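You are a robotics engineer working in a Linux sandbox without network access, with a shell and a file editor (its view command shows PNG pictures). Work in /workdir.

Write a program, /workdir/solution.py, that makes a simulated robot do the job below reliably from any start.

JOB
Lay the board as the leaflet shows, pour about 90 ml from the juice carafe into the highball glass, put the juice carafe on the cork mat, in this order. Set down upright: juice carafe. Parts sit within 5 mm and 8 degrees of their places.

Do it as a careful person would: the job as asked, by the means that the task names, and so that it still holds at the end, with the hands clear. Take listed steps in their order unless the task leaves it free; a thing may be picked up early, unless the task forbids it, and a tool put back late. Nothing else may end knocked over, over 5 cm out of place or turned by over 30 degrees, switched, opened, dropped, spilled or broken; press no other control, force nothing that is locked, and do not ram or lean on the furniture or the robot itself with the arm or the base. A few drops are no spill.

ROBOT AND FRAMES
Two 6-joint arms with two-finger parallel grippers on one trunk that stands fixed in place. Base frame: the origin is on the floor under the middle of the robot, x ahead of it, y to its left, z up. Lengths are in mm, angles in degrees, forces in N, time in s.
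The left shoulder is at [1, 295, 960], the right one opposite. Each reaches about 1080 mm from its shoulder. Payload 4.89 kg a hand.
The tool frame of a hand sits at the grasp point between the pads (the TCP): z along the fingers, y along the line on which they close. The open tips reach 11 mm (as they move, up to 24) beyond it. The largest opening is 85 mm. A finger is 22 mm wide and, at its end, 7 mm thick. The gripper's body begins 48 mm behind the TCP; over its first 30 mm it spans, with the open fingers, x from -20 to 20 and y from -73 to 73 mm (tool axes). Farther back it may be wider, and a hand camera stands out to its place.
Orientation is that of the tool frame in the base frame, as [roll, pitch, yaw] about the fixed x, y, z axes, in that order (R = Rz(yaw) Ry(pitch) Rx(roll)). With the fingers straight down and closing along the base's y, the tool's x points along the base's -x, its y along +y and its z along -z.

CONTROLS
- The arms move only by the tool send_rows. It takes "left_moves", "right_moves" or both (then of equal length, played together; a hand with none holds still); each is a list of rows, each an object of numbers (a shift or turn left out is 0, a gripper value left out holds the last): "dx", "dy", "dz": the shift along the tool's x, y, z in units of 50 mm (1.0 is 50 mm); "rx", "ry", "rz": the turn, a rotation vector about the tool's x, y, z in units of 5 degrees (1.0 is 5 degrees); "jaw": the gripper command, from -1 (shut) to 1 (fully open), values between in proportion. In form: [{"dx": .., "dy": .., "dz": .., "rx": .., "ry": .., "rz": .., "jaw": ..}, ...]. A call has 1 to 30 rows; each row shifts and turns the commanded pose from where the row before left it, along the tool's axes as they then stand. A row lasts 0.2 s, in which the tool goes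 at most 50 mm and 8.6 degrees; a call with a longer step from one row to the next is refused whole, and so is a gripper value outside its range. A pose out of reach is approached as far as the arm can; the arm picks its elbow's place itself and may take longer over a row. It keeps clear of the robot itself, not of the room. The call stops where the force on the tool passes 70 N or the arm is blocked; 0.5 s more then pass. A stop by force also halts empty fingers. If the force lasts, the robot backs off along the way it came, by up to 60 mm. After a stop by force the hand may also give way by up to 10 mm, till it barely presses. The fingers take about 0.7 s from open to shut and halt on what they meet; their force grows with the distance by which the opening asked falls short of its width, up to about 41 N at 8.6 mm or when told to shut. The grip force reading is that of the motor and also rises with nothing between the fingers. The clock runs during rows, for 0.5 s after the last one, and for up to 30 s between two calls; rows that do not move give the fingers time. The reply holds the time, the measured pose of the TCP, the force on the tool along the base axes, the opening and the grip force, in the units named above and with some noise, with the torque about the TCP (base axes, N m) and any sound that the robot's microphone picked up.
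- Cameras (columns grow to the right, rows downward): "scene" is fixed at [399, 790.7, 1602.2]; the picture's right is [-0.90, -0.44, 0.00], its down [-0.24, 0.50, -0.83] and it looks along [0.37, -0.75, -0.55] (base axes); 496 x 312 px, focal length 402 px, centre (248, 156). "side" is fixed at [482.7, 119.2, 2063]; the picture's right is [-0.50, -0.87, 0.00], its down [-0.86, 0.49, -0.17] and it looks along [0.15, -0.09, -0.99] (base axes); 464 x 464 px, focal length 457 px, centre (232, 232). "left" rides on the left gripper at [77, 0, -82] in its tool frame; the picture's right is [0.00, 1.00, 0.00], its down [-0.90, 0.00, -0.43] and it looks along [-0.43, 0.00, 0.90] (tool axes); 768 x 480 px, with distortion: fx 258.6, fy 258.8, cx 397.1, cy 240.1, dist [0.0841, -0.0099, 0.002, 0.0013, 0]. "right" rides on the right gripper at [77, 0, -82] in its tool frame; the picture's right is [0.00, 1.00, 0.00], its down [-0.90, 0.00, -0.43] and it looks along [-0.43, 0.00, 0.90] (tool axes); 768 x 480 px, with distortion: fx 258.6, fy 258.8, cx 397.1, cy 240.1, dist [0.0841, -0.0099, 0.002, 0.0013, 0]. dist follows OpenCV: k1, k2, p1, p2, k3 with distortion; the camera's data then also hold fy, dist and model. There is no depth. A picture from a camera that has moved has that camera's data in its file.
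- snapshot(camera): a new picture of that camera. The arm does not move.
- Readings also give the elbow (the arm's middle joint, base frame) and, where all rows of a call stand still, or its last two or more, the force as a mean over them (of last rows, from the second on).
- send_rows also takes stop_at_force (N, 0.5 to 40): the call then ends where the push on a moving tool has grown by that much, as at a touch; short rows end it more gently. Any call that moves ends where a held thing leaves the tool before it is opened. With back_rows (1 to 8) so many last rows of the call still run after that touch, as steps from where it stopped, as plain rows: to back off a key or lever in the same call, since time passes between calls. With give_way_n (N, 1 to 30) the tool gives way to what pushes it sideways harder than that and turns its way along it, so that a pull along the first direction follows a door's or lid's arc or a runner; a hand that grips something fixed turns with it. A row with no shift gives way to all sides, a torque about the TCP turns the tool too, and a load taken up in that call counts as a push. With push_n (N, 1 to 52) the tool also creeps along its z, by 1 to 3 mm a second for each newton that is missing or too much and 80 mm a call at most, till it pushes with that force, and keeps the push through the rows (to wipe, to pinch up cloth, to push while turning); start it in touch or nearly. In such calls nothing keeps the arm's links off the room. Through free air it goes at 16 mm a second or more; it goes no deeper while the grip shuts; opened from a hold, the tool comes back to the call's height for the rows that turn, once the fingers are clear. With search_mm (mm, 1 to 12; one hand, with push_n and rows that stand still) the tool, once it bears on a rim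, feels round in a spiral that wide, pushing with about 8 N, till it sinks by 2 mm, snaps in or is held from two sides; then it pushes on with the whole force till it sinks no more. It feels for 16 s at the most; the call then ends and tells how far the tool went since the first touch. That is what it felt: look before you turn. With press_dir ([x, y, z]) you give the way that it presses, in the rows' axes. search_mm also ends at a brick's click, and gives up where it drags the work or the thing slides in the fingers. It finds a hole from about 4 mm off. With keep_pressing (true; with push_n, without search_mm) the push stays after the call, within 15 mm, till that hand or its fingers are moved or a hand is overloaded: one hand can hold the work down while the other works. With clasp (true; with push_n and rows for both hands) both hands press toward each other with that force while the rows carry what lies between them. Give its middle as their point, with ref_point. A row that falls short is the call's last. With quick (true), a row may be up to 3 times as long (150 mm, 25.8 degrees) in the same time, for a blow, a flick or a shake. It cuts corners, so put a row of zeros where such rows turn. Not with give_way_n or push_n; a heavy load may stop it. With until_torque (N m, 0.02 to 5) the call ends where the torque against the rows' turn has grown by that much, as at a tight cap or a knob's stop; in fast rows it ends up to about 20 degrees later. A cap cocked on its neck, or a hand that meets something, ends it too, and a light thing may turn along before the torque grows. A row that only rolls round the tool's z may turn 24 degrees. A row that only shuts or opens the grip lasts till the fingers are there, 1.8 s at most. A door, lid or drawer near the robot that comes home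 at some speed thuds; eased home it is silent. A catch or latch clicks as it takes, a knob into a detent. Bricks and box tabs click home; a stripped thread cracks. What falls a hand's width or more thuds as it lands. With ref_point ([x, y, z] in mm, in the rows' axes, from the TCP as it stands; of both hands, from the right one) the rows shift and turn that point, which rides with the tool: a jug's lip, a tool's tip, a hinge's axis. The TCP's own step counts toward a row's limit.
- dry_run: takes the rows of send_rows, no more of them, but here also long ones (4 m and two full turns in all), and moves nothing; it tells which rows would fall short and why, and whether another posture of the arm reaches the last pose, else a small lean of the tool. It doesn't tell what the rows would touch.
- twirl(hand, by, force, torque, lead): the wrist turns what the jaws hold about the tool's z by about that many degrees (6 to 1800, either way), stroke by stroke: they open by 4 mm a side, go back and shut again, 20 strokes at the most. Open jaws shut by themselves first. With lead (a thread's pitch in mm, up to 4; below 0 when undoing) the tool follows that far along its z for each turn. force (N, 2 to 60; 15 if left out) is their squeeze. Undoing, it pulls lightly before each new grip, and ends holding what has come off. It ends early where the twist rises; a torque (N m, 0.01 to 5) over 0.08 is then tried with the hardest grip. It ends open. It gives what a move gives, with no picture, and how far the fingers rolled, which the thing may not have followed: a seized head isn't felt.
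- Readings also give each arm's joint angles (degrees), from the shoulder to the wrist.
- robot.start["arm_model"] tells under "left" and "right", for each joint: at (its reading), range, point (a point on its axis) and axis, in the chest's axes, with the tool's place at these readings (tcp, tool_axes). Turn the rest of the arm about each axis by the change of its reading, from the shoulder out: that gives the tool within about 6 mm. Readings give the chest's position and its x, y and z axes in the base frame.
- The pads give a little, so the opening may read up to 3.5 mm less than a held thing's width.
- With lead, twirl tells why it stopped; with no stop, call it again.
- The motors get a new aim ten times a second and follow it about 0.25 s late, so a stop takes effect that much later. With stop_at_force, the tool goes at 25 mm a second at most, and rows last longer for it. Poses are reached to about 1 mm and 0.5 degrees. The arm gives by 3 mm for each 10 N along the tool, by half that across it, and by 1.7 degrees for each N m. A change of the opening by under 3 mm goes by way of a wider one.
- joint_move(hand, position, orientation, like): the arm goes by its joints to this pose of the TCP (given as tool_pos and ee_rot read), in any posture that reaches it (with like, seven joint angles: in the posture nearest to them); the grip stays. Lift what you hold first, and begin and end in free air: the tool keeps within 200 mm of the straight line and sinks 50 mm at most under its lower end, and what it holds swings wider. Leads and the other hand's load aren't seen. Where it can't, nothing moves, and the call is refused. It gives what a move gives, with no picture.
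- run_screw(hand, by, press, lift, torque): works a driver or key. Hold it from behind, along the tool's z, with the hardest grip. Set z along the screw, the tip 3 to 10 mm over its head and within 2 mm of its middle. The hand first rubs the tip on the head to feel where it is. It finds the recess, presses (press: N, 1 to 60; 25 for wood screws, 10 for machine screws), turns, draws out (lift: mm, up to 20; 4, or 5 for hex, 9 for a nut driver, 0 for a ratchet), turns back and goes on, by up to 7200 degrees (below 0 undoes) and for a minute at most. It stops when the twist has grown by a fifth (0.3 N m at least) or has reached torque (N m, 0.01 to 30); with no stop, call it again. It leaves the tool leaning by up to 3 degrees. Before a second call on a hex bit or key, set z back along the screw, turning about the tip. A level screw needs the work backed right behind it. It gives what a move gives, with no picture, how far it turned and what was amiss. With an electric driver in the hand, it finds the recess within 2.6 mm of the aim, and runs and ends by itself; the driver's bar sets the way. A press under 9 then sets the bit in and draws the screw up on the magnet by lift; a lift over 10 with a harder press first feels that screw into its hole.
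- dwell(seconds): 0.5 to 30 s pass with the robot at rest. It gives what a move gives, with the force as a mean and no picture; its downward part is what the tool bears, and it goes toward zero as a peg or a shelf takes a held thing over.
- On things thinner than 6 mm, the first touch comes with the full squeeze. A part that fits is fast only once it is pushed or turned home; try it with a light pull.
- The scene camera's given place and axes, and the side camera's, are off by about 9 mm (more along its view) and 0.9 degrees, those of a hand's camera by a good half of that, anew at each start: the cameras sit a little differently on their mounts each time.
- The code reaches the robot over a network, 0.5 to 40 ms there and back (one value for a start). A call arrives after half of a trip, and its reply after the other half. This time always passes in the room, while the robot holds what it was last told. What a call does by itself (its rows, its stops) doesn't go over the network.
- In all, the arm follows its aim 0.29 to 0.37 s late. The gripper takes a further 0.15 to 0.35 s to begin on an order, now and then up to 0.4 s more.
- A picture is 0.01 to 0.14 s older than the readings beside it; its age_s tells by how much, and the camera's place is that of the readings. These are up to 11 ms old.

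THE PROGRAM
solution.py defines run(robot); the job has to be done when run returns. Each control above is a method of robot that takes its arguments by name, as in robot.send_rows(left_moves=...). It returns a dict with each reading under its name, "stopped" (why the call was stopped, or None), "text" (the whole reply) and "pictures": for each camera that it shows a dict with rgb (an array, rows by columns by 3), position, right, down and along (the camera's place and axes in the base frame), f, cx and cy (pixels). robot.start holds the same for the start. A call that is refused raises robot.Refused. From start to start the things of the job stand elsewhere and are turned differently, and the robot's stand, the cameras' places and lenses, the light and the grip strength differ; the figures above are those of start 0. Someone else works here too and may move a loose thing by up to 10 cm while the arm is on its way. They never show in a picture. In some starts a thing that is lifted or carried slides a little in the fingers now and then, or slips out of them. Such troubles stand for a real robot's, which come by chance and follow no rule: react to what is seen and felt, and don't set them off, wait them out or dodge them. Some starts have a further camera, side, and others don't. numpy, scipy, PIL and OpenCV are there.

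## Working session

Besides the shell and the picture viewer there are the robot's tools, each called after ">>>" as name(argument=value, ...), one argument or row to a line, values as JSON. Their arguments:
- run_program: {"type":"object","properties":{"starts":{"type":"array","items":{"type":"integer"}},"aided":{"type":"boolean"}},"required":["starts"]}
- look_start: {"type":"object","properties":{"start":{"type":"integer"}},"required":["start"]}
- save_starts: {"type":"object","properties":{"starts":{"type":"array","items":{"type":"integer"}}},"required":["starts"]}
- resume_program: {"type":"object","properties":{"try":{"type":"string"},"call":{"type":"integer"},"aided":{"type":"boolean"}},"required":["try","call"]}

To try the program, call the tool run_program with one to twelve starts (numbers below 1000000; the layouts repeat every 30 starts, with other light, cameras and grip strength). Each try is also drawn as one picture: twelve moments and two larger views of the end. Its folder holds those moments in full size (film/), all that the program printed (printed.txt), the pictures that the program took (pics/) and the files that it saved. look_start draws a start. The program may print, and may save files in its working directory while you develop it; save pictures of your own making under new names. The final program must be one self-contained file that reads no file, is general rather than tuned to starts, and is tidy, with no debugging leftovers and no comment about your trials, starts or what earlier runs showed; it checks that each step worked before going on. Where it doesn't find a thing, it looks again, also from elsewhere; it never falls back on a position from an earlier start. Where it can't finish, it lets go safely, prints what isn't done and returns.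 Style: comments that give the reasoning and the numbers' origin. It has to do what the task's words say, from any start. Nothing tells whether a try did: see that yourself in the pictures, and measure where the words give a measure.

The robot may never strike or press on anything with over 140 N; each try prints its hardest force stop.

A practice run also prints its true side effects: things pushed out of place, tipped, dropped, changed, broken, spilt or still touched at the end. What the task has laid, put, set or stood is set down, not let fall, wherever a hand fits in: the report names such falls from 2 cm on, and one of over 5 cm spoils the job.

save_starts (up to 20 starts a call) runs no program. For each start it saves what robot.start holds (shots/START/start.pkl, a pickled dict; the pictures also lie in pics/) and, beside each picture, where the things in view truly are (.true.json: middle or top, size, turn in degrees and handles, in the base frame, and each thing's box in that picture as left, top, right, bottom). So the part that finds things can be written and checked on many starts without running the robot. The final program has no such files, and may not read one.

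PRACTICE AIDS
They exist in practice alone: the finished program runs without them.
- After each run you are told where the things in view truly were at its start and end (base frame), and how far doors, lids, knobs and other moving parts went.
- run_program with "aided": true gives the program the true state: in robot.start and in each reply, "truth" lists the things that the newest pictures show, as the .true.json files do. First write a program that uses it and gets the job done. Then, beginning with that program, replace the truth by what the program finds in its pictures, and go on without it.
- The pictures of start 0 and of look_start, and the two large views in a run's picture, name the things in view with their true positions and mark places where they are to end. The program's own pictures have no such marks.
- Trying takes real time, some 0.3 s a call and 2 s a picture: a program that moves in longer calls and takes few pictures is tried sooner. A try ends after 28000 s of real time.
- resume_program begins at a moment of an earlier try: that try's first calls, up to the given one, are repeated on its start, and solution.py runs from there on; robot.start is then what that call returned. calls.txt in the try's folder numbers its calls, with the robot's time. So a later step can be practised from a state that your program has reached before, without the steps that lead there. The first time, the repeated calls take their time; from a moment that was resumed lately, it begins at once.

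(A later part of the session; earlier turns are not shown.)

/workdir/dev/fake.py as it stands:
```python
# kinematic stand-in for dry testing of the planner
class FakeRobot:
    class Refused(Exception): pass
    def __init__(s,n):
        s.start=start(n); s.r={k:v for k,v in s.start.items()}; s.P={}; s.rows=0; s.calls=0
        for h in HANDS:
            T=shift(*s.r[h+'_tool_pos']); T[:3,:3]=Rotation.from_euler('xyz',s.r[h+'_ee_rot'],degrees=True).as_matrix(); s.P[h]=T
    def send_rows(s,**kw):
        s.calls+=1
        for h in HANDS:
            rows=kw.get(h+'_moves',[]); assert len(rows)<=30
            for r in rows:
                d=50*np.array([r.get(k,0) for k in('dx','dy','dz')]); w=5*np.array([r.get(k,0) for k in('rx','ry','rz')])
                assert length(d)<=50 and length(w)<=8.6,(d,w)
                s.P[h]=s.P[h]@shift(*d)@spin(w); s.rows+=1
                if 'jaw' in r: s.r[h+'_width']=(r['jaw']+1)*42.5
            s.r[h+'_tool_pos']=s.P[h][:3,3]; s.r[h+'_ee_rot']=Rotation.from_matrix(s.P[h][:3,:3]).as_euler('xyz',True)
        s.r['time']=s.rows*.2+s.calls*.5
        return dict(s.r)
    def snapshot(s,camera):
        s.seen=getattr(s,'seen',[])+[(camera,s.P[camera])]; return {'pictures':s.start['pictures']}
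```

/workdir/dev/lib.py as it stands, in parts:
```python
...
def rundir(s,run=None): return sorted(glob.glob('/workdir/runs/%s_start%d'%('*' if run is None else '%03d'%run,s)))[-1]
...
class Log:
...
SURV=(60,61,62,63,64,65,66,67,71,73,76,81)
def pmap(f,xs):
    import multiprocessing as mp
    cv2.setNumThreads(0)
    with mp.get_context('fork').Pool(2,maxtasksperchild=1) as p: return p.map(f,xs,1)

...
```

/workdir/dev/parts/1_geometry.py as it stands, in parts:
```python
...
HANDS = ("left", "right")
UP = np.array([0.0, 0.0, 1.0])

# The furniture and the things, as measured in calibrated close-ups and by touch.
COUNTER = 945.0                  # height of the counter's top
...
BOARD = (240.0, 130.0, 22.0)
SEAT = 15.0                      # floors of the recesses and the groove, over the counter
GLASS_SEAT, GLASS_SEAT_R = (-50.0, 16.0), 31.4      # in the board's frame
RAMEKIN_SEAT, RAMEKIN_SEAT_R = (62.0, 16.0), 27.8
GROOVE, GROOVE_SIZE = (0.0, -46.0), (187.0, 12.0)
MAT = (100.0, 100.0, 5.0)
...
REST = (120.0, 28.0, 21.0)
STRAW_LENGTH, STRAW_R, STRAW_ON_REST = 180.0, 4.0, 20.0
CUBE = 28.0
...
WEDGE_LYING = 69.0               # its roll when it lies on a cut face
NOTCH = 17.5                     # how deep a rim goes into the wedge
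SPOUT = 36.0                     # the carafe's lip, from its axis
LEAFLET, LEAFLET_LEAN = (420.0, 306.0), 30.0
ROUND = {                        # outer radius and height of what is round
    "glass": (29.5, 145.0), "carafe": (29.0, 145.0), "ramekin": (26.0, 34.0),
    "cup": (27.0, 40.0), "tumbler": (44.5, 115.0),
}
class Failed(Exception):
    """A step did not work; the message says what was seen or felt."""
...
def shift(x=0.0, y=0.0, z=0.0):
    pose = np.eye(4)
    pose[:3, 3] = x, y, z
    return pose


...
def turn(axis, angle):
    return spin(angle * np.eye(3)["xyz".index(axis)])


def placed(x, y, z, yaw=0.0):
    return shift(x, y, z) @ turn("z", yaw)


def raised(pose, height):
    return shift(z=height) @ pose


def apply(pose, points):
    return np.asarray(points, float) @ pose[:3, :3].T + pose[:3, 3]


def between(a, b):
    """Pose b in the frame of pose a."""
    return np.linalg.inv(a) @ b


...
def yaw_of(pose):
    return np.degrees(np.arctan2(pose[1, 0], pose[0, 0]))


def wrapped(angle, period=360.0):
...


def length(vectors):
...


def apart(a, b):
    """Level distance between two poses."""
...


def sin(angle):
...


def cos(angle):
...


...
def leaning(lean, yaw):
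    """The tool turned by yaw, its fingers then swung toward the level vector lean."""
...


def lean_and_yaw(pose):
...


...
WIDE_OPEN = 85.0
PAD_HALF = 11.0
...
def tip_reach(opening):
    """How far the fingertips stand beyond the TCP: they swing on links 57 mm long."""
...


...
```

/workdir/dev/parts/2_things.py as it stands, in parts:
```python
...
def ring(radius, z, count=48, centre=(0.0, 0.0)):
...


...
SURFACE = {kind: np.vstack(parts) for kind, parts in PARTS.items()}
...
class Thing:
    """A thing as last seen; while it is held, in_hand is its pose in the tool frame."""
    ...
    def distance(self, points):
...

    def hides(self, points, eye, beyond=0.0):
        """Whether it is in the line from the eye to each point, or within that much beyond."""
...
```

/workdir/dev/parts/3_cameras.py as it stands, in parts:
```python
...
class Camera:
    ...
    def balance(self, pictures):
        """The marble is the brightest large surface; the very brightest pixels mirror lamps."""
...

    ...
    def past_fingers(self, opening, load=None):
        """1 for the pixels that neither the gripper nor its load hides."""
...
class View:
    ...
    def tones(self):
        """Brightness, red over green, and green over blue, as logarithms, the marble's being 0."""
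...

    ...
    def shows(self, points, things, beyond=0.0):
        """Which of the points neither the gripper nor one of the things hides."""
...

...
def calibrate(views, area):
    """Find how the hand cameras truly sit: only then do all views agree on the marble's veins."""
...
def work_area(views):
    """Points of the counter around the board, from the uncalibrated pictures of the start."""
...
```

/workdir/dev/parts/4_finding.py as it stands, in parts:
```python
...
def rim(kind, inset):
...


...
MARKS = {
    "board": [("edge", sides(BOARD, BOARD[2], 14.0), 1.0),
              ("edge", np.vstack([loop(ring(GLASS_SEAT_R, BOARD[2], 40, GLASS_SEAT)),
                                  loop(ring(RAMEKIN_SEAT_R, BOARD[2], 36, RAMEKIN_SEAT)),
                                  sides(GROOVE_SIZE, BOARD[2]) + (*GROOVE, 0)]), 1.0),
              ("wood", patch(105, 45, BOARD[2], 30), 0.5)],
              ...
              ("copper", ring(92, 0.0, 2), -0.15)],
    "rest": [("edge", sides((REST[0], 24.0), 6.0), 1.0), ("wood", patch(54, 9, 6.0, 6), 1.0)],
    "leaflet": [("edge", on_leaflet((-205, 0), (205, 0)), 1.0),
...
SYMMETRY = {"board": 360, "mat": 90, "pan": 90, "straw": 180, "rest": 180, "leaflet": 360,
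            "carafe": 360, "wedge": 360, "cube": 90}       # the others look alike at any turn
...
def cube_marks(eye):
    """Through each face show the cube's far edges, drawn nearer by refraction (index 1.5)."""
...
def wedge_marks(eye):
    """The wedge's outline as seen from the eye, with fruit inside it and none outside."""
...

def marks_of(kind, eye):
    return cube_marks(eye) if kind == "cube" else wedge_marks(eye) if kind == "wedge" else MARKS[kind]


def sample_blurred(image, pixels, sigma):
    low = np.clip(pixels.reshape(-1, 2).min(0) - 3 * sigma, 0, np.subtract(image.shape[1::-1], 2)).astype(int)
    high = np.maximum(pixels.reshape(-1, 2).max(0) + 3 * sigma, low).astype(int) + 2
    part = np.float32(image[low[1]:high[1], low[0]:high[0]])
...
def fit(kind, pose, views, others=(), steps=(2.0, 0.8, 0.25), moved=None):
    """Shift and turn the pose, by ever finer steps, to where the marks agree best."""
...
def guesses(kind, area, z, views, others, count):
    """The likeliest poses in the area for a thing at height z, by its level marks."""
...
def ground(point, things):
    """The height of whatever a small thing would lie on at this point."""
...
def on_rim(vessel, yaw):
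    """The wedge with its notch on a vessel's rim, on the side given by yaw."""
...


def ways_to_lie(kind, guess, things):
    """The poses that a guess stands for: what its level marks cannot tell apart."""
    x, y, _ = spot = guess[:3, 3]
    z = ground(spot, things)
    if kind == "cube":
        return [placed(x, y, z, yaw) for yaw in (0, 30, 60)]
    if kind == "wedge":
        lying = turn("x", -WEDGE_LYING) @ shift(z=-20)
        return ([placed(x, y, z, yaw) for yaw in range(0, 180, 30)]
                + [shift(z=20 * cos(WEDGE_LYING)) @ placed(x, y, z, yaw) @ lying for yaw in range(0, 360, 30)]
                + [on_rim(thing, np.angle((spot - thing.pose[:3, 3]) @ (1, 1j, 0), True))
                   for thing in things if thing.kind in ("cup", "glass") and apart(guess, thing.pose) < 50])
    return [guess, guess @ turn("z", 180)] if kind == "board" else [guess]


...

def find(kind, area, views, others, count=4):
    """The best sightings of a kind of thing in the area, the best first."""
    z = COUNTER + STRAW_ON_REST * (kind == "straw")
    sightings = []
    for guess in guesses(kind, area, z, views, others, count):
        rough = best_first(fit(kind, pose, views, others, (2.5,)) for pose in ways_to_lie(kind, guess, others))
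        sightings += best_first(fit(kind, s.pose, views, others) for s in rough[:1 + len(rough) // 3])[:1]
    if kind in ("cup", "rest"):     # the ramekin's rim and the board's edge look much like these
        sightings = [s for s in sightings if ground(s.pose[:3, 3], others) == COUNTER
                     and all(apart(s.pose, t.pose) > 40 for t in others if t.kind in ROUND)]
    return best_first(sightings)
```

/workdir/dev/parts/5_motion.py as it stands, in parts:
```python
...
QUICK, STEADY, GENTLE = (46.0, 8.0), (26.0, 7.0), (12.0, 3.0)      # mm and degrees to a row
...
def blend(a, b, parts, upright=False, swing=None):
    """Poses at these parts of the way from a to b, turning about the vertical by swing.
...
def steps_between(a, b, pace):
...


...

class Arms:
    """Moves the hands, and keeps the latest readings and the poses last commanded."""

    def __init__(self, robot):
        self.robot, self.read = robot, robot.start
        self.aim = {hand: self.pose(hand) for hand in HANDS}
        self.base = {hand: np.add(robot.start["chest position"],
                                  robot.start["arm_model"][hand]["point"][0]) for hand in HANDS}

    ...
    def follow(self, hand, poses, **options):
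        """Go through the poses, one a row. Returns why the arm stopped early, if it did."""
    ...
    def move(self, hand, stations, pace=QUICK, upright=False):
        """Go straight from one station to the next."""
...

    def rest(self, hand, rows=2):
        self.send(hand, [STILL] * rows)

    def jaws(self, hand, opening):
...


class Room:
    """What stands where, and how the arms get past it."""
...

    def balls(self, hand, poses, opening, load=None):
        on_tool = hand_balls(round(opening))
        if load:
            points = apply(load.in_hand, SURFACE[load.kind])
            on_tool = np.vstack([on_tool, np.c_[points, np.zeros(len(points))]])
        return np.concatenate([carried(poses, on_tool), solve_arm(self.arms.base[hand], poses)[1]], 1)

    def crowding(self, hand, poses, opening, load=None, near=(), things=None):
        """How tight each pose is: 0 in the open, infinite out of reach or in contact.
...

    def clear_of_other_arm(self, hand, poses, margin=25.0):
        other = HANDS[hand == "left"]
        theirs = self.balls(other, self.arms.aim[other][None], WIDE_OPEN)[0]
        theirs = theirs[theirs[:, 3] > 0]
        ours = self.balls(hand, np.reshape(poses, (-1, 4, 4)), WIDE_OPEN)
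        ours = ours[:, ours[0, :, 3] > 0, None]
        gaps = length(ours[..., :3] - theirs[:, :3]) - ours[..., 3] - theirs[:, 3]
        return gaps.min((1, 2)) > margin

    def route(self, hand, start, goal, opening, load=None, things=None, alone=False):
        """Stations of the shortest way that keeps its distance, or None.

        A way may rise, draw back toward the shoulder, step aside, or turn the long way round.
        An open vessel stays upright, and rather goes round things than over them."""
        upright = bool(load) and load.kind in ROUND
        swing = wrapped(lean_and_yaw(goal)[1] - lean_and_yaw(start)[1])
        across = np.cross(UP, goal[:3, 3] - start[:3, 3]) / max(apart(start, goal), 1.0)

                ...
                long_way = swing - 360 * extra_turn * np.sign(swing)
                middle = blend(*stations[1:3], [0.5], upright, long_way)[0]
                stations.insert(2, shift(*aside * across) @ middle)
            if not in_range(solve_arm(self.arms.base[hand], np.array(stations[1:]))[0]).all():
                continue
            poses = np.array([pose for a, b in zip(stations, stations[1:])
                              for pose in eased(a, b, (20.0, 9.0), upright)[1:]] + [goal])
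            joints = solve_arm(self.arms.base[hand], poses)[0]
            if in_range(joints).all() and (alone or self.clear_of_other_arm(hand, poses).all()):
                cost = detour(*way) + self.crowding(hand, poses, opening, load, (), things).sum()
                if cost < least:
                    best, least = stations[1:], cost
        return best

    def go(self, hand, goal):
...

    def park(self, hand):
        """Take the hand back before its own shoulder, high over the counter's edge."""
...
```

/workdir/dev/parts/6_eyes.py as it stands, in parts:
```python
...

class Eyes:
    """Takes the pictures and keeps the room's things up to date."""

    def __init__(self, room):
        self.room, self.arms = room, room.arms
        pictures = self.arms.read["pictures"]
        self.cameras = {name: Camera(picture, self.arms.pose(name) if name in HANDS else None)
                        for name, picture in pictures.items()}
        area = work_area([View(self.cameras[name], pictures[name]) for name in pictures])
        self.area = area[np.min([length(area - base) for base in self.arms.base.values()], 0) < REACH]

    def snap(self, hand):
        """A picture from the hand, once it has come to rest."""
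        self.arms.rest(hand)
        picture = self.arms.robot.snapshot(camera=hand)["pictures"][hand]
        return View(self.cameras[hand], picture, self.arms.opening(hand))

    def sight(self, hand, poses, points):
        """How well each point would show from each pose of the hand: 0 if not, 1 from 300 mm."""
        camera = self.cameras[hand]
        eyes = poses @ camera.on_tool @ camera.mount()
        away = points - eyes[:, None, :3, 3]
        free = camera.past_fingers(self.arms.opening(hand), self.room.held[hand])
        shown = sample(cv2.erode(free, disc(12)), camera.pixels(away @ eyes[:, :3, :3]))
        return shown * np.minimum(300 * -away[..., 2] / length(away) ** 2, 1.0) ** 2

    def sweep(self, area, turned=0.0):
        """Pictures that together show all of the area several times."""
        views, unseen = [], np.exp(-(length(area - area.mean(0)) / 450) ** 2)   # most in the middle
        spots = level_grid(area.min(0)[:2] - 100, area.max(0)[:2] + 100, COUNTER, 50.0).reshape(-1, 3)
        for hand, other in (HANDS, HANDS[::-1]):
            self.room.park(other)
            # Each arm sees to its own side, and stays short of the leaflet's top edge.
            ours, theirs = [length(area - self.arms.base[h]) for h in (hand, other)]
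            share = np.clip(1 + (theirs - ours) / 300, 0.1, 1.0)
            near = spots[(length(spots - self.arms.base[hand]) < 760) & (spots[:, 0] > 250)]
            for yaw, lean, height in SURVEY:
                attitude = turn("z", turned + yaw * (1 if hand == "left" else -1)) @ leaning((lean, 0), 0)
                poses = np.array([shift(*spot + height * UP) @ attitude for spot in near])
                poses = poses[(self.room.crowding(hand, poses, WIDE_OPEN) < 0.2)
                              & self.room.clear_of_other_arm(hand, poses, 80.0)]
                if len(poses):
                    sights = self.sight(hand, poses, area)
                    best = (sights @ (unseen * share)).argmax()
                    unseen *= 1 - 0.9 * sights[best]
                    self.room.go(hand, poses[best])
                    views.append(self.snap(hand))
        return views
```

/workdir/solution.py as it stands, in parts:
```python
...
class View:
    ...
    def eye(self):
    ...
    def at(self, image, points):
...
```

View /workdir/v/a.png

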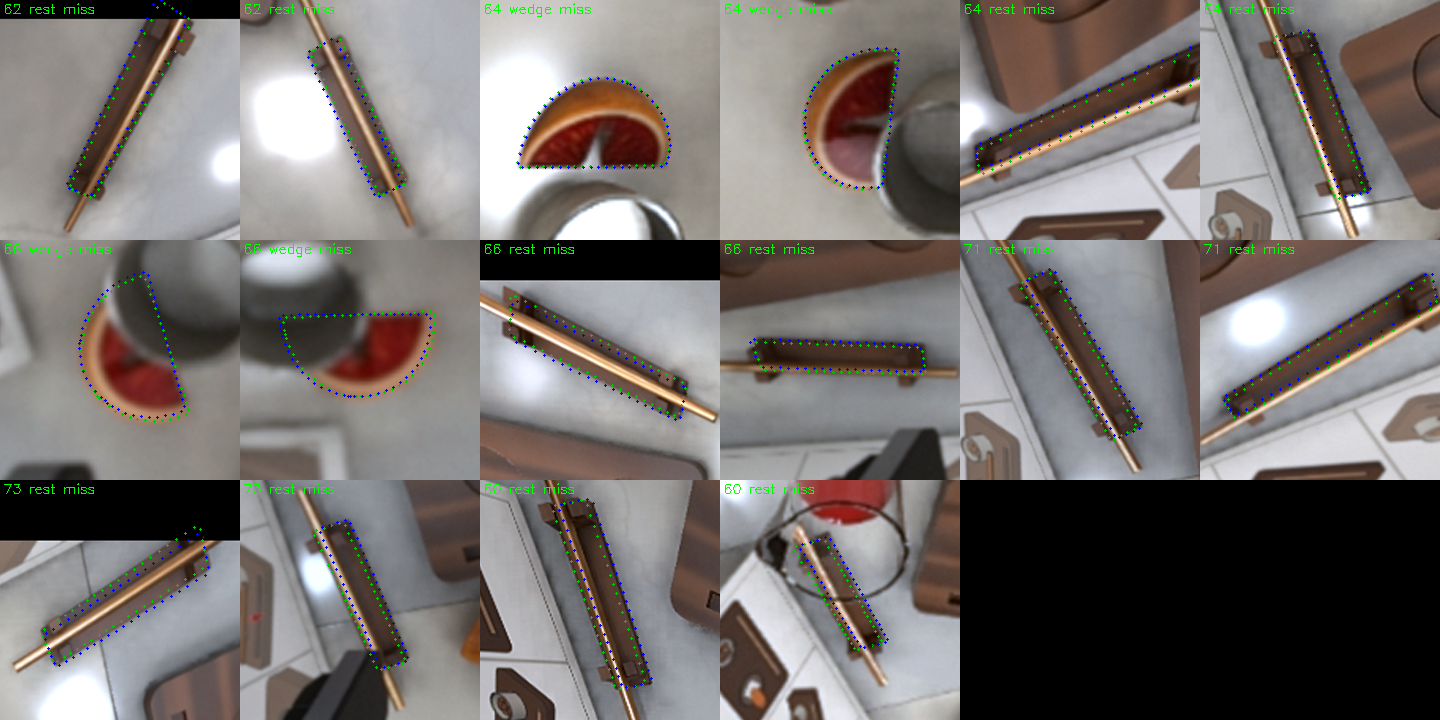

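```bash
cd /workdir; python3 - <<'E'
p='dev/parts/4_finding.py'
s=open(p).read()
s=s.replace("sides((REST[0], 24.0), 6.0)","sides(REST, 4.0)")
s=s.replace('''def marks_of(kind, eye):
    return cube_marks(eye) if kind == "cube" else wedge_marks(eye) if kind == "wedge" else MARKS[kind]
''','''def marks_of(kind, eye):
    """The marks as they show from an eye, which is given in the thing's frame."""
    if kind == "straw":         # it is round: its outline always faces the eye
        facing = turn("x", np.degrees(np.arctan2(-eye[1], eye[2])))
        return [(feature, apply(facing, points), weight) for feature, points, weight in MARKS[kind]]
    return cube_marks(eye) if kind == "cube" else wedge_marks(eye) if kind == "wedge" else MARKS[kind]
''')
s=s.replace('''    return [guess, guess @ turn("z", 180)] if kind == "board" else [guess]
''','''    if kind == "straw":
        return [placed(x, y, height, yaw_of(guess)) for height in (z + STRAW_R, COUNTER + STRAW_ON_REST)]
    if kind in ("glass", "ramekin", "carafe"):
        return [placed(x, y, height, yaw_of(guess)) for height in {z, min(z, COUNTER + SEAT)}]
    return [guess, guess @ turn("z", 180)] if kind == "board" else [guess]
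''')
s=s.replace('''def find(kind, area, views, others, count=4):''','''def find(kind, area, views, others):''')
s=s.replace('''    z = COUNTER + STRAW_ON_REST * (kind == "straw")
    sightings = []
    for guess in guesses(kind, area, z, views, others, count):
''','''    # On the counter, on the board or the rest, and for the wedge up on the glass.
    heights = {"straw": (STRAW_R, STRAW_ON_REST), "glass": (0, SEAT + 3), "ramekin": (0, SEAT + 3),
               "wedge": (0, SEAT + ROUND["glass"][1] - NOTCH)}.get(kind, (0,))
    count = {"cube": 16, "wedge": 2, "cup": 6, "rest": 6}.get(kind, 3)
    sightings = []
    for guess in [g for z in heights for g in guesses(kind, area, COUNTER + z, views, others, count)]:
''')
s+='''

def juice_level(carafe, view):
    """Height of the juice in the upright carafe: where its far wall stops showing red."""
    heights = np.arange(20.0, 130.0, 0.25)
    away = np.angle((carafe[:3, 3] - view.eye()) @ (1, 1j, 0), True)
    wall = apply(placed(*carafe[:3, 3], away - 30), ring(CARAFE_BORE, 0.0, 120)[:21])
    points = wall + heights[:, None, None] * UP
    shown = view.shows(points, ())
    red = (np.minimum(view.at(view.tones[1], points), 0.9) * shown).sum(1) / (shown.sum(1) + 1e-6)
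    drop = (red[:-8] - red[8:]) * (shown[:-8] & shown[8:]).any(1)       # over 2 mm
    return heights[drop.argmax() + 4] if drop.max() > 0.12 else None
'''
open(p,'w').write(s)

p='dev/parts/1_geometry.py'
s=open(p).read()
s=s.replace("LEAFLET, LEAFLET_LEAN","CARAFE_BORE = 27.0               # its inner radius\nLEAFLET, LEAFLET_LEAN",1)
open(p,'w').write(s)

p='dev/parts/5_motion.py'
s=open(p).read()
a=s.index("    def clear_of_other_arm"); b=s.index("    def route")
s=s[:a]+'''    def gap_between_arms(self, hand, poses, opening=WIDE_OPEN, other_pose=None, other_opening=WIDE_OPEN):
        other_pose = self.arms.aim[other(hand)] if other_pose is None else other_pose
        theirs = self.balls(other(hand), other_pose[None], other_opening)[0]
        theirs = theirs[theirs[:, 3] > 0]
        ours = self.balls(hand, np.reshape(poses, (-1, 4, 4)), opening)
        ours = ours[:, ours[0, :, 3] > 0, None]
        return (length(ours[..., :3] - theirs[:, :3]) - ours[..., 3] - theirs[:, 3]).min((1, 2))

'''+s[b:]
s=s.replace("(alone or self.clear_of_other_arm(hand, poses).all())","(alone or self.gap_between_arms(hand, poses).min() > 20)")
s=s.replace('''class Arms:''','''def other(hand):
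    return HANDS[hand == "left"]


class Arms:''')
s=s.replace('''    def rest(self''','''    def settle(self, hand, pose):
        """Come exactly to a pose: a quick move ends up to 2.5 mm off."""
        self.move(hand, [pose], GENTLE)
        for _ in range(2):
            self.rest(hand, 1)
            self.aim[hand] = self.pose(hand)
            if steps_between(self.aim[hand], pose, (0.45, 0.25)) < 1:
                break
            self.follow(hand, [pose])

    def feel(self, hand, pose, force=3.0, step=1.5):
        """Go slowly toward a pose until something is touched. Returns whether it was."""
        count = int(np.ceil(steps_between(self.aim[hand], pose, (step, 1.0))))
        poses = blend(self.aim[hand], pose, np.arange(1, count + 1) / count)
        return bool(self.follow(hand, poses, stop_at_force=force))

    def rest(self''')
s=s.replace('''    def balls(self''','''    def all(self, kind):
        return [thing for thing in self.things if thing.kind == kind]

    def the(self, kind):
        if not self.all(kind):
            raise Failed(f"the {kind} was not found")
        return self.all(kind)[0]

    def besides(self, thing):
        """The other things that stand about."""
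        return [each for each in self.things if each is not thing and each.in_hand is None]

    def balls(self''')
open(p,'w').write(s)

p='dev/parts/6_eyes.py'
s=open(p).read()
s=s.replace("picture, self.arms.opening(hand))","picture, self.arms.pose(hand), self.arms.opening(hand),\n                    self.room.held[hand])")
s=s.replace("& self.room.clear_of_other_arm(hand, poses, 80.0)]","& (self.room.gap_between_arms(hand, poses) > 80)]")
s=s.replace("        free = camera.past_fingers(self.arms.opening(hand), self.room.held[hand])","        load = self.room.held[hand]\n        free = camera.past_fingers(self.arms.opening(hand), load and apply(load.in_hand, SURFACE[load.kind]))")
s=s.replace('''

class Eyes:''','''
# The least score that counts as a sighting, in the order of search: what is found hides what
# stands behind it from the searches that follow. Bare marble and look-alikes score less.
LEAST_SCORE = {"leaflet": 0.4, "carafe": 0.42, "glass": 0.37, "tumbler": 0.3, "board": 0.5, "pan": 0.35,
               "mat": 0.55, "ramekin": 0.48, "cup": 0.22, "wedge": 0.25, "straw": 0.36, "rest": 0.45,
               "cube": 0.18}


class Eyes:''')
s+='''
    def missing(self):
        return [kind for kind in LEAST_SCORE if len(self.room.all(kind)) < self.expected.get(kind, 1)]

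    def find_missing(self, area, views):
        for kind in self.missing():
            for sighting in find(kind, area, views, self.room.besides(None)):
                new = all(apart(sighting.pose, twin.pose) > CUBE for twin in self.room.all(kind))
                if new and sighting.score > LEAST_SCORE[kind] and kind in self.missing():
                    self.room.things.append(Thing(kind, sighting.pose))

    def survey(self):
        """Calibrate the hand cameras and find everything; look from more sides if need be."""
        views = []
        for turned in (0.0, 40.0, -40.0):
            views += self.sweep(self.area, turned)
            if not self.calibrated:
                for camera in {view.camera for view in views}:
                    camera.balance([view.rgb for view in views if view.camera is camera])
                self.calibrated = calibrate(views, self.area) < 0.5
            if self.calibrated:
                self.find_missing(self.area, views)
                if not self.missing():
                    return

    def look_round(self, hand, points, count):
        """Close pictures of the points, each from a new side."""
        room, load, middle = self.room, self.room.held[hand], points.mean(0)
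        on_tool = self.cameras[hand].on_tool
        if load and load.kind in ROUND:
            attitudes = [leaning(*lean_and_yaw(self.arms.aim[hand]))]
        else:
            attitudes = [leaning((lean, 0), 0) for lean in (0, 25)]
        spread = length(points - middle).max()
        # The middle of the points on a ray through the picture's free upper half.
        poses = np.array([shift(*middle) @ turn("z", yaw) @ attitude @ shift(*-apply(on_tool, far * np.array(ray)))
                          for attitude, yaw, far, ray in product(
                              attitudes, range(0, 360, 30), (170 + spread, 250 + spread),
                              ((0, -0.15, 1), (0, -0.45, 0.9), (-0.6, -0.25, 0.75), (0.6, -0.25, 0.75)))])
        poses = poses[room.crowding(hand, poses, self.arms.opening(hand), load) < 0.1]
        eyes = (poses @ on_tool)[:, :3, 3]
        worth = self.sight(hand, poses, points).mean(1) if len(poses) else np.zeros(0)
        for thing in room.besides(None):
            if thing.distance(middle) > 35:
                worth *= [1 - thing.hides(points, eye).mean() for eye in eyes]
        sides = (eyes - middle) / length(eyes - middle)[:, None]
        views = []
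        while len(views) < count and worth.max(initial=0) > 0.02:
            way = np.array([steps_between(self.arms.aim[hand], pose, QUICK) for pose in poses])
            best = (worth / (30 + way)).argmax()
            if room.route(hand, self.arms.aim[hand], poses[best], self.arms.opening(hand), load):
                room.go(hand, poses[best])
                views.append(self.snap(hand))
                worth *= np.minimum(length(sides - sides[best]) / 0.6, 1)
            worth[best] = 0
        return views

    def sees(self, thing, views):
        """Whether the thing is about where it was; if so, its pose is brought up to date."""
        sighting = fit(thing.kind, thing.pose, views, self.room.besides(thing))
        if sighting.score > LEAST_SCORE[thing.kind] and sighting.seen > 0.4:
            thing.pose = sighting.pose
        return thing.pose is sighting.pose

    def search(self, thing, hand):
        """Look for a thing that is not where it was: first around there, then everywhere."""
        self.room.things.remove(thing)
        around = np.vstack([ring(radius, COUNTER, 12, thing.pose[:2, 3]) for radius in (60, 130)])
        self.find_missing(around, self.look_round(hand, around + SURFACE[thing.kind][:, 2].max() * UP, 3))

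    def confirm(self, thing, hand, view):
        """Make sure of a thing that is about to be touched."""
        if not self.sees(thing, [view]):
            self.search(thing, hand)
            raise Failed(f"the {thing.kind} did not show where it had been")
'''
s=s.replace('''        area = work_area(''','''        self.calibrated, self.expected = False, {"cube": CUBES}
        area = work_area(''')
open(p,'w').write(s)
s=open('dev/parts/1_geometry.py').read().replace('UP = np.array([0.0, 0.0, 1.0])\n','UP = np.array([0.0, 0.0, 1.0])\nCUBES, POUR_ML = 4, 90.0\n')
open('dev/parts/1_geometry.py','w').write(s)
E
cat > dev/parts/7_planning.py <<'E'


# ---------------------------------------------------------------- choosing a grip

# width: what the fingers read on the thing; before, squeeze, after: the openings asked on the way
# in, to hold (about 5 N for each mm short) and to let go; height: where the pads take it; below:
# how far under that they may reach; lift: what takes it clear of the board, the pan or a rim.
Hold = namedtuple("Hold", "width before squeeze after height below lift tilts")
HOLDS = {
    "glass": Hold(58.8, 85, 0, 76, 123, 20, 40, (0, -15, 15, -30, 30, -45, 45)),
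    "carafe": Hold(57.8, 85, 0, 78, 119, 20, 40, (0, -30, 30, -45, 45)),
    "ramekin": Hold(50.8, 70, 46, 62, 24, 12, 40, (0, -15, 15, -30, 30, -45, 45)),
    "cube": Hold(27.9, 48, 23, 33, 20, 9, 42, (0, -10, 15, 30, 42, -38, -50)),
    "wedge": Hold(21.9, 40, 16.5, 32, 28.5, 8.5, 40, (0, -15, 15, -30, 30, -40, 40)),
    "lying wedge": Hold(56.0, 68, 53.5, 66, 2.0, 1.5, 55, (0, -12, 12)),
    "straw": Hold(7.6, 24, 3, 16, 0, 3, 40, (0, -8, 8)),
}
STAND_OFF = 70.0                 # from here the camera sees the thing past the fingertips
Grip = namedtuple("Grip", "hold pose cost")     # the tool's pose in the thing's frame
Plan = namedtuple("Plan", "cost hand grip symmetry goal")


def is_lying(kind, pose):
    return kind == "wedge" and pose[2, 2] < 0.7


def pinch(hold, tilt):
    """The tool over a point that its pads are to take, tilted about the line they close on."""
    off_middle = np.clip(tilt / 8, -4, 4) * (hold.below < 10)      # toward the pads' lower corner
    depth = (hold.below - (PAD_HALF - abs(off_middle)) * sin(abs(tilt))) / cos(tilt)
    return leaning((tilt, 0), 0) @ shift(-off_middle, 0, depth - tip_reach(hold.width))


def grips_of(kind, lying=False):
    hold = HOLDS["lying wedge" if lying else kind]
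    if lying:       # only by its two tips; the faces of a lying wedge slope away from the pads
        frames = [(turn("x", WEDGE_LYING) @ placed(0, 3, hold.height, yaw), 0) for yaw in (90, -90)]
    elif kind == "straw":       # off its middle, the knuckles pass the glass more easily
        frames = [(shift(x), abs(x) / 200) for x in (0, -14, 14, -28, 28)]
    elif kind == "carafe":      # no pad may lie on the spout
        frames = [(placed(0, 0, hold.height, yaw + back), (yaw / 120) ** 2)
                  for yaw in (0, -20, 20, -40, 40, -56, 56) for back in (0, 180)]
    else:
        frames = [(shift(z=hold.height), 0)]
    return [Grip(hold, frame @ pinch(hold, tilt), cost + 0.3 * (tilt / max(hold.tilts)) ** 2)
            for frame, cost in frames for tilt in hold.tilts]


def symmetries(kind, lying=False):
    """The turns that leave a thing as it is."""
    if kind == "straw":
        return [turn("z", yaw) @ turn("x", roll) for yaw in (0, 180) for roll in (0, -12, 12, -24, 24, -36, 36)]
    step = 360 if lying else {"carafe": 360, "wedge": 180, "cube": 90}.get(kind, 15)
    return [turn("z", yaw) for yaw in range(0, 360, step)]


def backed(pose, distance=STAND_OFF):
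    return pose @ shift(z=-distance)


class Planner:
    """Chooses hand and grip. A destination is a function of both that lists (cost, goal)."""

    def __init__(self, room, area):
        self.room, self.area = room, area

    def in_and_out(self, hand, tools, opening, lift, near, things):
        """The cost of coming to each tool pose along the fingers, and of rising from it."""
        tools = np.array(tools)
        along = [self.room.crowding(hand, backed(tools, back), opening, None, near, things)
                 for back in (0, 15, 35, STAND_OFF)]
        upward = [self.room.crowding(hand, raised(tools, part * lift), opening, None, near, things)
                  for part in (0.5, 1)]
        return np.max(along + upward, 0)

    def onto(self, thing, goals, near=()):
        """The destination that sets the thing down at any one of the goals."""
        def destination(hand, grip):
            costs = self.in_and_out(hand, np.array(goals) @ grip.pose, grip.hold.after, grip.hold.lift,
                                    near, self.room.besides(thing))
            return [(cost, goal) for cost, goal in zip(costs, goals) if cost < np.inf]
        return destination

    def direct(self, thing, pose, destination, known=None):
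        """The best plan for one hand to take the thing from this pose to the destination."""
        known = {} if known is None else known
        lying, there = is_lying(thing.kind, pose), Thing(thing.kind, pose)
        others, turns = self.room.besides(thing), symmetries(thing.kind, lying)
        under = [each for each in others if each.kind in ("board", "mat") and ground(pose[:3, 3], [each]) > COUNTER]
        plans = []
        for hand, (index, grip) in product(HANDS, enumerate(grips_of(thing.kind, lying))):
            costs = self.in_and_out(hand, pose @ np.array(turns) @ grip.pose, grip.hold.before,
                                    grip.hold.lift, [there, *under], [there, *others])
            for cost, symmetry in zip(costs, turns):
                if cost < np.inf:
                    if (hand, index) not in known:
                        known[hand, index] = destination(hand, grip)
                    cost += grip.cost + 1 - symmetry[2, 2]
                    plans += [Plan(cost + more + abs(wrapped(yaw_of(goal) - yaw_of(pose @ symmetry))) / 900,
                                   hand, grip, symmetry, goal) for more, goal in known[hand, index]]
        for plan in sorted(plans, key=lambda plan: plan.cost)[:12]:
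            load, hold = Thing(thing.kind, pose, np.linalg.inv(plan.grip.pose)), plan.grip.hold
            ends = [raised(end @ plan.grip.pose, hold.lift) for end in (pose @ plan.symmetry, plan.goal)]
            if self.room.route(plan.hand, *ends, hold.width, load, others, alone=True):
                return plan
        return None

    def free_spots(self, thing, lying, toward, count):
        """Poses on bare counter, in roomy spots near a point, where the thing could wait."""
        edge = ConvexHull(self.area[:, :2]).equations
        spots = self.area[(self.area[:, :2] @ edge[:, :2].T + edge[:, 2]).max(1) < -60]
        space = np.min([each.distance(spots) for each in self.room.besides(thing)], 0)
        space -= length(SURFACE[thing.kind][:, :2]).max()
        worth = np.where(space > 22, np.minimum(space, 70) - length(spots[:, :2] - toward) / 4, -np.inf)
        rest = turn("x", -WEDGE_LYING * lying) @ shift(z=STRAW_R * (thing.kind == "straw"))
        poses = []
        while len(poses) < 12 * count and worth.max() > -np.inf:
            spot = spots[worth.argmax()]
            worth[length(spots - spot) < 110] = -np.inf
            if ground(spot, self.room.things) == COUNTER:
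                poses += [placed(*spot, yaw) @ rest for yaw in range(0, 360, 30)]
        return poses

    def plan(self, thing, destination):
        """A plan, and whether it only goes as far as a spot where the thing is gripped anew."""
        known = {}
        best, halfway = self.direct(thing, thing.pose, destination, known), False
        least = best.cost if best else np.inf
        if least > 2.0:
            both_reach = np.mean(list(self.room.arms.base.values()), 0)[:2] + (500, 0)
            spots = self.free_spots(thing, is_lying(thing.kind, thing.pose), both_reach, 3)
            onward = [(self.direct(thing, spot, destination, known), spot)
                      for spot in spots[::1 if thing.kind in SYMMETRY else 12]]
            for second, spot in sorted([pair for pair in onward if pair[0]], key=lambda pair: pair[0].cost):
                first = second.cost + 1.5 < least and self.direct(thing, thing.pose, self.onto(thing, [spot]))
                if first and first.cost + second.cost + 1.5 < least:
                    best, halfway, least = first, True, first.cost + second.cost + 1.3
        if best is None:
            raise Failed(f"no grip takes the {thing.kind} to its place")
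        return best, halfway
E
cat > dev/parts/8_job.py <<'E'


# ---------------------------------------------------------------- the job

LIP_SHORT, LIP_OVER = 19.0, 14.0     # the lip pours from here, short of the glass's axis and over its rim
# The carafe's tilt against the level of the juice that stays in it.
TILTS, LEVELS = (59.0, 74.0, 84.0), (92.0, 52.0, 25.0)
ML_PER_MM = np.pi * CARAFE_BORE ** 2 / 1000


def pouring(mouth, tilt):
    """The carafe at a tilt; mouth is the middle of the glass's rim, x the way the juice goes.

    Till the juice nears the lip, the carafe keeps higher and farther back, clear of the glass."""
    early = max(56.0 - tilt, 0.0)
    lip = shift(-LIP_SHORT - early ** 2 / 70, 0, LIP_OVER + min(1.2 * early, 40.0))
    return mouth @ lip @ turn("y", tilt) @ shift(-SPOUT, 0, -ROUND["carafe"][1])


class Job:
    def __init__(self, robot):
        self.arms = Arms(robot)
        self.room = Room(self.arms)
        self.eyes = Eyes(self.room)
        self.planner = Planner(self.room, self.eyes.area)
        self.holds = {}
        self.full_level, self.poured = None, 0.0

    # ---- where things belong

    def places(self, kind):
        """What the thing goes on, and the poses there that are equally right."""
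        around = [turn("z", yaw) for yaw in range(0, 360, 180 if kind in ("wedge", "straw") else 15)]
        base = self.room.the({"cube": "glass", "wedge": "glass", "carafe": "mat"}.get(kind, "board"))
        if kind == "wedge":
            place = on_rim(base, yaw_of(self.room.the("board").pose) + 180)
        else:
            # The fingers do not fit into the glass: a cube is let go 10 mm into its mouth.
            place = base.pose @ shift(*{"glass": (*GLASS_SEAT, SEAT), "ramekin": (*RAMEKIN_SEAT, SEAT),
                                        "straw": (*GROOVE, SEAT + STRAW_R), "carafe": (0, 0, MAT[2]),
                                        "cube": (0, 0, ROUND["glass"][1] - 10)}[kind])
        return base, [place @ each for each in around]

    def in_place(self, kind):
        if kind == "cube":
            return self.eyes.expected["cube"] == 0
        pose, place = self.room.the(kind).pose, self.places(kind)[1][0]
        askew = abs(wrapped(yaw_of(pose) - yaw_of(place), 180)) * (kind not in ROUND)
        return length(pose[:3, 3] - place[:3, 3]) < 4.0 and askew < 6.0

    # ---- taking and letting go

    def grip(self, hand):
        return Grip(self.holds[hand], np.linalg.inv(self.room.held[hand].in_hand), 0.0)

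    def holding(self, hand, hold):
        opening = self.arms.opening(hand)
        return max(hold.width - 3.5, hold.squeeze + 0.8) < opening < hold.width + 3.5

    def take(self, hand, thing, grip):
        """Shut the fingers on the thing."""
        self.arms.jaws(hand, grip.hold.squeeze)
        self.arms.rest(hand, 1)
        if not self.holding(hand, grip.hold):
            found = self.arms.opening(hand)
            self.arms.jaws(hand, grip.hold.before)
            self.arms.move(hand, [backed(self.arms.aim[hand])], GENTLE)
            raise Failed(f"the fingers shut to {found:.0f} mm, which is not the {thing.kind}")
        self.room.held[hand], self.holds[hand] = thing, grip.hold
        thing.in_hand = np.linalg.inv(grip.pose)
        thing.pose = self.arms.pose(hand) @ thing.in_hand

    def forget_load(self, hand):
        thing, self.room.held[hand] = self.room.held[hand], None
        thing.pose, thing.in_hand = self.arms.pose(hand) @ thing.in_hand, None
        return thing

    def let_go(self, hand):
        self.forget_load(hand)
        self.arms.jaws(hand, self.holds[hand].after)
        self.arms.move(hand, [backed(self.arms.aim[hand])], GENTLE)

    def pick(self, thing, plan):
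        arms, room, eyes, hand, hold = self.arms, self.room, self.eyes, plan.hand, plan.grip.hold
        room.park(other(hand))
        arms.jaws(hand, hold.before)
        planned = thing.pose
        room.go(hand, backed(planned @ plan.symmetry @ plan.grip.pose))
        eyes.confirm(thing, hand, eyes.snap(hand))
        if steps_between(planned, thing.pose, (4.0, 7.0)) > 1:
            raise Failed(f"the {thing.kind} lies otherwise than the grip was chosen for")
        tool = thing.pose @ plan.symmetry @ plan.grip.pose
        arms.settle(hand, backed(tool, min(hold.below * 2 + 12, 55)))
        if arms.feel(hand, tool, 5.0, 3.0) and length(between(arms.pose(hand), tool)[:3, 3]) > 2.5:
            arms.move(hand, [backed(tool)], GENTLE)
            eyes.search(thing, hand)
            raise Failed(f"the fingers met something on their way round the {thing.kind}")
        self.take(hand, thing, plan.grip)
        if thing.kind != "cube" and eyes.sees(thing, [eyes.snap(hand, masked=False)]):
            thing.in_hand = between(arms.pose(hand), thing.pose)
        arms.move(hand, [raised(arms.aim[hand], hold.lift)], (7.0, 3.0))

    def choose(self, hand, destination):
        """The goal of the destination that suits the hand best, with the grip that it has."""
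        thing, grip, here = self.room.held[hand], self.grip(hand), self.arms.aim[hand]
        options = sorted(destination(hand, grip),
                         key=lambda pair: pair[0] + steps_between(here, pair[1] @ grip.pose, QUICK) / 80)
        for _, goal in options[:8]:
            if self.room.route(hand, here, raised(goal @ grip.pose, grip.hold.lift), grip.hold.width, thing):
                return goal
        return None

    def set_aside(self, hand, spots=None):
        """Stand what the hand holds on the bare counter."""
        thing, grip = self.room.held[hand], self.grip(hand)
        lying = grip.hold is HOLDS["lying wedge"]
        spots = spots or self.planner.free_spots(thing, lying, self.arms.aim[hand][:2, 3], 5)
        goal = self.choose(hand, self.planner.onto(thing, spots))
        if goal is None:
            raise Failed(f"there is no free spot for the {thing.kind}")
        tool = goal @ grip.pose
        self.room.go(hand, raised(tool, grip.hold.lift))
        self.arms.move(hand, [raised(tool, 12)], GENTLE)
        self.arms.feel(hand, raised(tool, -6))
        self.let_go(hand)
        thing.pose = goal

    def lower(self, hand, tool):
        """Lower the load onto its place; if it lands on an edge, try a little to each side."""
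        arms, kind = self.arms, self.room.held[hand].kind
        # How far over its place a thing can first touch, and how high it may end. The straw is
        # let go 6 mm over the groove's floor, where the fingertips meet the board.
        edge, slack = {"wedge": (NOTCH, 4.0), "cube": (10.0, 3.0), "straw": (7.0, 9.0),
                       "carafe": (6.0, 12.0)}.get(kind, (BOARD[2] - SEAT, 3.5))
        for aside in [(0, 0, 0), *ring(2.2, 0, 6), *ring(4.4, 0, 10)]:
            above = shift(*aside) @ raised(tool, edge + 5)
            arms.settle(hand, above)
            touched = arms.feel(hand, shift(*aside) @ raised(tool, 0 if kind == "cube" else -5))
            if not self.holding(hand, self.holds[hand]):
                raise Failed(f"the {kind} left the fingers")
            height = arms.pose(hand)[2, 3] - tool[2, 3]
            if height < slack and (touched or kind == "cube"):
                return
            arms.move(hand, [above], GENTLE)
            if not touched:
                break
        arms.move(hand, [raised(tool, self.holds[hand].lift)], GENTLE)
        raise Failed(f"the {kind} ended {height:.0f} mm over its place")

    def put(self, hand):
        """Set what the hand holds on its place, and see that it is there."""
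        arms, room, eyes, thing = self.arms, self.room, self.eyes, self.room.held[hand]
        base, goals = self.places(thing.kind)
        goal = self.choose(hand, self.planner.onto(thing, goals, [base]))
        if goal is None:
            return self.set_aside(hand)
        room.go(hand, raised(goal @ self.grip(hand).pose, self.holds[hand].lift))
        on_base = between(base.pose, goal)
        eyes.confirm(base, hand, eyes.snap(hand))
        goal = base.pose @ on_base
        self.lower(hand, goal @ self.grip(hand).pose)
        self.let_go(hand)
        thing.pose = goal
        if thing.kind == "cube":
            room.things.remove(thing)
            eyes.expected["cube"] -= 1
            eyes.snap(hand)
        else:
            eyes.confirm(thing, hand, eyes.snap(hand))

    # ---- a wedge that lies on its side

    def to_other_hand(self, thing):
        """The destination that holds a lying wedge up for the other hand to take by its peel."""
        def destination(hand, grip):
            inward = -np.sign(self.arms.base[hand][1])
            tools = [placed(x, -inward * y, COUNTER + 230, inward * yaw) @ leaning((lean, 0), 0)
                     for x, y, yaw, lean in product((480, 580), (-40, 40), (70, 90), (40, 55))]
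            costs = self.planner.in_and_out(hand, tools, grip.hold.after, 0, (), self.room.besides(thing))
            goals = [tool @ np.linalg.inv(grip.pose) for tool in tools]
            takers = self.takers(other(hand), thing)
            options = [(cost + self.receiving(other(hand), takers, goal, tool)[0], goal)
                       for cost, goal, tool in zip(costs, goals, tools)]
            return [option for option in options if option[0] < np.inf]
        return destination

    def takers(self, hand, thing):
        """The grips by the peel with which this hand can seat the wedge, each with that cost."""
        base, goals = self.places("wedge")
        onto = self.planner.onto(thing, goals, [base])
        return [Grip(grip.hold, symmetry @ grip.pose, grip.cost + cost) for grip in grips_of("wedge")
                for cost in sorted(cost for cost, _ in onto(hand, grip))[:1] for symmetry in symmetries("wedge")]

    def receiving(self, hand, grips, wedge, giver):
        """The cost and the grip with which the hand best takes the wedge from the giving tool."""
        if not grips:
            return np.inf, None
        tools = [wedge @ grip.pose for grip in grips]
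        opening = HOLDS["wedge"].before
        gaps = self.room.gap_between_arms(hand, tools, opening, giver, HOLDS["lying wedge"].after)
        costs = self.planner.in_and_out(hand, tools, opening, 0, (), self.room.besides(self.room.the("wedge")))
        costs = np.where(gaps > 3, costs + [grip.cost for grip in grips], np.inf)
        return costs.min(), grips[costs.argmin()]

    def hand_over(self, giver):
        arms, room, taker, thing = self.arms, self.room, other(giver), self.room.held[giver]
        goal = self.choose(giver, self.to_other_hand(thing))
        if goal is None:
            return self.set_aside(giver)
        room.go(giver, goal @ self.grip(giver).pose)
        _, grip = self.receiving(taker, self.takers(taker, thing), goal, arms.aim[giver])
        arms.jaws(taker, grip.hold.before)
        room.go(taker, backed(goal @ grip.pose))
        self.eyes.snap(taker)
        tool = arms.pose(giver) @ thing.in_hand @ grip.pose
        arms.settle(taker, backed(tool, 20))
        arms.feel(taker, tool, 5.0, 3.0)
        self.take(taker, thing, grip)
        room.held[giver] = None
        arms.jaws(giver, 76)
        for hand in (giver, taker):
            arms.move(hand, [backed(arms.aim[hand], 50)], GENTLE)
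        self.eyes.snap(taker, masked=False)
        room.park(giver)

    # ---- pouring

    def over_glass(self, thing):
        """The destination that stands the carafe beside the glass, where it can tip to pour."""
        glass, away = self.room.the("glass"), yaw_of(self.room.the("board").pose) + 180
        # The carafe keeps 70 degrees or more from the wedge's side of the rim.
        mouths = [placed(*glass.pose[:3, 3] + ROUND["glass"][1] * UP, away + off) for off in range(-110, 111, 10)]

        def destination(hand, grip):
            if grip.pose[0, 2] < -0.1 or grip.pose[0, 0] > 0:   # the hand and its camera stay behind
                return []
            load = Thing("carafe", thing.pose, np.linalg.inv(grip.pose))
            costs = np.max([self.room.crowding(hand, [pouring(mouth, tilt) @ grip.pose for mouth in mouths],
                                               grip.hold.width, load, [glass], self.room.besides(thing))
                            for tilt in (0, 25, 50, 65, 80)], 0)
            return [(cost, raised(pouring(mouth, 0), -grip.hold.lift))
                    for cost, mouth in zip(costs, mouths) if cost < np.inf]
        return destination

    def level(self, hand):
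        self.arms.rest(hand, 5)
        view = self.eyes.snap(hand, masked=False)
        level = juice_level(self.arms.pose(hand) @ self.room.held[hand].in_hand, view)
        if level is None:
            raise Failed("the level of the juice does not show")
        return level

    def pour(self, hand):
        arms, room, glass = self.arms, self.room, self.room.the("glass")
        goal = self.choose(hand, self.over_glass(room.held[hand]))
        if goal is None:
            return self.set_aside(hand)
        room.go(hand, raised(goal @ self.grip(hand).pose, self.holds[hand].lift))
        level = self.level(hand)
        self.full_level = self.full_level or level
        mouth = placed(*glass.pose[:3, 3] + ROUND["glass"][1] * UP, yaw_of(goal))
        last = np.interp(POUR_ML / ML_PER_MM - self.full_level, np.negative(LEVELS), TILTS)

        def tip(first, second, step):
            tilts = np.linspace(first, second, int(abs(second - first) / step) + 2)[1:]
            why = arms.follow(hand, [pouring(mouth, tilt) @ self.grip(hand).pose for tilt in tilts])
            if why:
                raise Failed(f"the pour was stopped: {why}")

        tip(0, 52, 3.0)
        tip(52, last, 0.4)
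        arms.rest(hand, 15)
        tip(last, 0, 3.0)
        self.poured = (self.full_level - self.level(hand)) * ML_PER_MM
        print(f"Poured {self.poured:.0f} ml.")

    # ---- the steps in their order

    def step(self, kind):
        """Do the next part of bringing a thing to its place."""
        room, planner = self.room, self.planner
        to_pour = kind == "carafe" and self.poured < POUR_ML - 25
        for hand, load in room.held.items():
            if load and load.kind != kind:
                return self.set_aside(hand)
            if load:
                lying = self.holds[hand] is HOLDS["lying wedge"]
                return self.hand_over(hand) if lying else self.pour(hand) if to_pour else self.put(hand)
        base, goals = self.places(kind)
        thing = room.the(kind)
        destination = (self.to_other_hand(thing) if is_lying(kind, thing.pose) else
                       self.over_glass(thing) if to_pour else planner.onto(thing, goals, [base]))
        plan, halfway = planner.plan(thing, destination)
        self.pick(thing, plan)
        if halfway:
            self.set_aside(plan.hand, [plan.goal])

    def work(self):
        self.eyes.survey()
        for kind in ("glass", "cube", "wedge", "ramekin", "straw", "carafe"):
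            for _ in range(16 if kind == "cube" else 9):
                try:
                    if self.in_place(kind) and not any(self.room.held.values()):
                        break
                    self.step(kind)
                except Failed as why:
                    print(f"Once more: {why}.")
                    self.recover()
        for hand in HANDS:
            self.room.park(hand)

    def recover(self):
        for hand in HANDS:
            if self.room.held[hand]:
                self.arms.rest(hand, 4)
                if not self.holding(hand, self.holds[hand]):
                    thing = self.forget_load(hand)
                    self.arms.jaws(hand, self.holds[hand].before)
                    self.arms.move(hand, [backed(self.arms.aim[hand], 50)], GENTLE)
                    self.eyes.search(thing, hand)
        if self.eyes.missing() and not any(self.room.held.values()):
            self.eyes.survey()


def run(robot):
    Job(robot).work()
E
python3 - <<'E'
p='/workdir/dev/parts/6_eyes.py'
s=open(p).read()
s=s.replace("def snap(self, hand):","def snap(self, hand, masked=True):").replace("self.room.held[hand])\n\n    def sight","self.room.held[hand] if masked else None)\n\n    def sight")
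open(p,'w').write(s)
E
cat > dev/t_plan.py <<'E'
import os; os.environ['OPENBLAS_NUM_THREADS']='1'
exec(open('/workdir/dev/lib.py').read()); exec(open('/workdir/dev/fake.py').read())
def one(s):
    g=Log(rundir(s)); job=Job(FakeRobot(s%30)); room=job.room; room.things=g.things; out=f'{s}:'; t0=time.time()
    for kind in ('glass','cube','cube','cube','cube','wedge','ramekin','straw','carafe'):
        base,goals=job.places(kind); th=room.the(kind)
        dest=job.to_other_hand(th) if is_lying(kind,th.pose) else job.over_glass(th) if kind=='carafe' else job.planner.onto(th,goals,[base])
        try:
            p,half=job.planner.plan(th,dest); out+=' %s%s:%s%.1f%s'%(kind[:2],'*'*int(is_lying(kind,th.pose)),p.hand[0].upper(),p.cost,'+'*half)
            if kind=='carafe' and not half: out+=' tilt%d az%d mat%d'%(length(lean_and_yaw(p.grip.pose)[0]),lean_and_yaw(p.grip.pose)[1],len(job.planner.onto(th,goals,[base])(p.hand,p.grip)))
        except Failed as e: out+=' %s:FAIL'%kind[:2]
        if kind=='cube': room.things.remove(th)
        else: th.pose=goals[0]
    return out+' t%.0f'%(time.time()-t0)
print('\n'.join(pmap(one,eval(sys.argv[1]) if len(sys.argv)>1 else SURV)))
E
time python3 dev/t_plan.py
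```

```text
60: gl:R0.0 cu:R0.0 cu:L0.6 cu:L0.1 cu:R0.0 we:L1.1 ra:L0.0 st:L1.6 ca:R0.2 tilt29 az0 mat18 t8
61: gl:L0.0 cu:L0.2 cu:L0.0 cu:L0.0 cu:L0.0 we:L0.8 ra:R0.0 st:R0.6 ca:L0.7 tilt29 az20 mat5 t9
62: gl:R0.0 cu:R0.0 cu:L0.2 cu:L0.0 cu:L0.0 we*:L0.2 ra:R0.0 st:R0.4 ca:R0.3 tilt29 az0 mat19 t9
63: gl:R0.0 cu:L0.2 cu:L0.0 cu:R0.0 cu:L0.0 we:L0.5 ra:R0.0 st:L1.6 ca:L0.2 tilt29 az-20 mat5 t8
64: gl:L0.0 cu:R0.0 cu:L0.1 cu:L0.0 cu:L0.0 we*:L0.7 ra:L0.0 st:FAIL ca:L0.3 tilt29 az-20 mat5 t50
65: gl:R0.0 cu:L0.0 cu:L0.0 cu:L0.0 cu:L0.0 we:L1.2 ra:R0.0 st:FAIL ca:R0.7 tilt45 az40 mat16 t57
66: gl:R0.0 cu:L0.0 cu:R0.0 cu:L0.0 cu:L0.2 we:FAIL ra:R0.0 st:R0.5 ca:R0.4 tilt29 az-40 mat19 t24
67: gl:R0.0 cu:R0.0 cu:R0.0 cu:L0.2 cu:R0.0 we:L1.1 ra:R0.0 st:R1.5+ ca:R0.2 tilt29 az0 mat19 t70
71: gl:L0.0 cu:L0.0 cu:L0.0 cu:L0.0 cu:L0.1 we:FAIL ra:R0.0 st:L1.3 ca:R0.3 tilt29 az-40 mat18 t19
73: gl:L0.0 cu:L0.0 cu:FAIL cu:L0.2 cu:L0.0 we:FAIL ra:L0.0 st:L0.7 ca:R1.1 tilt44 az-56 mat15 t31
76: gl:L0.0 cu:L0.0 cu:L0.0 cu:L0.0 cu:L0.0 we:L0.3 ra:L0.0 st:L1.3 ca:L0.1 tilt0 az0 mat23 t7
81: gl:R0.0 cu:L1.3 cu:L0.0 cu:L0.2 cu:R0.0 we:L0.4 ra:R0.0 st:R0.3 ca:L0.3 tilt29 az0 mat0 t5
real	2m33.570s
user	5m1.963s
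sys	0m1.367s
```

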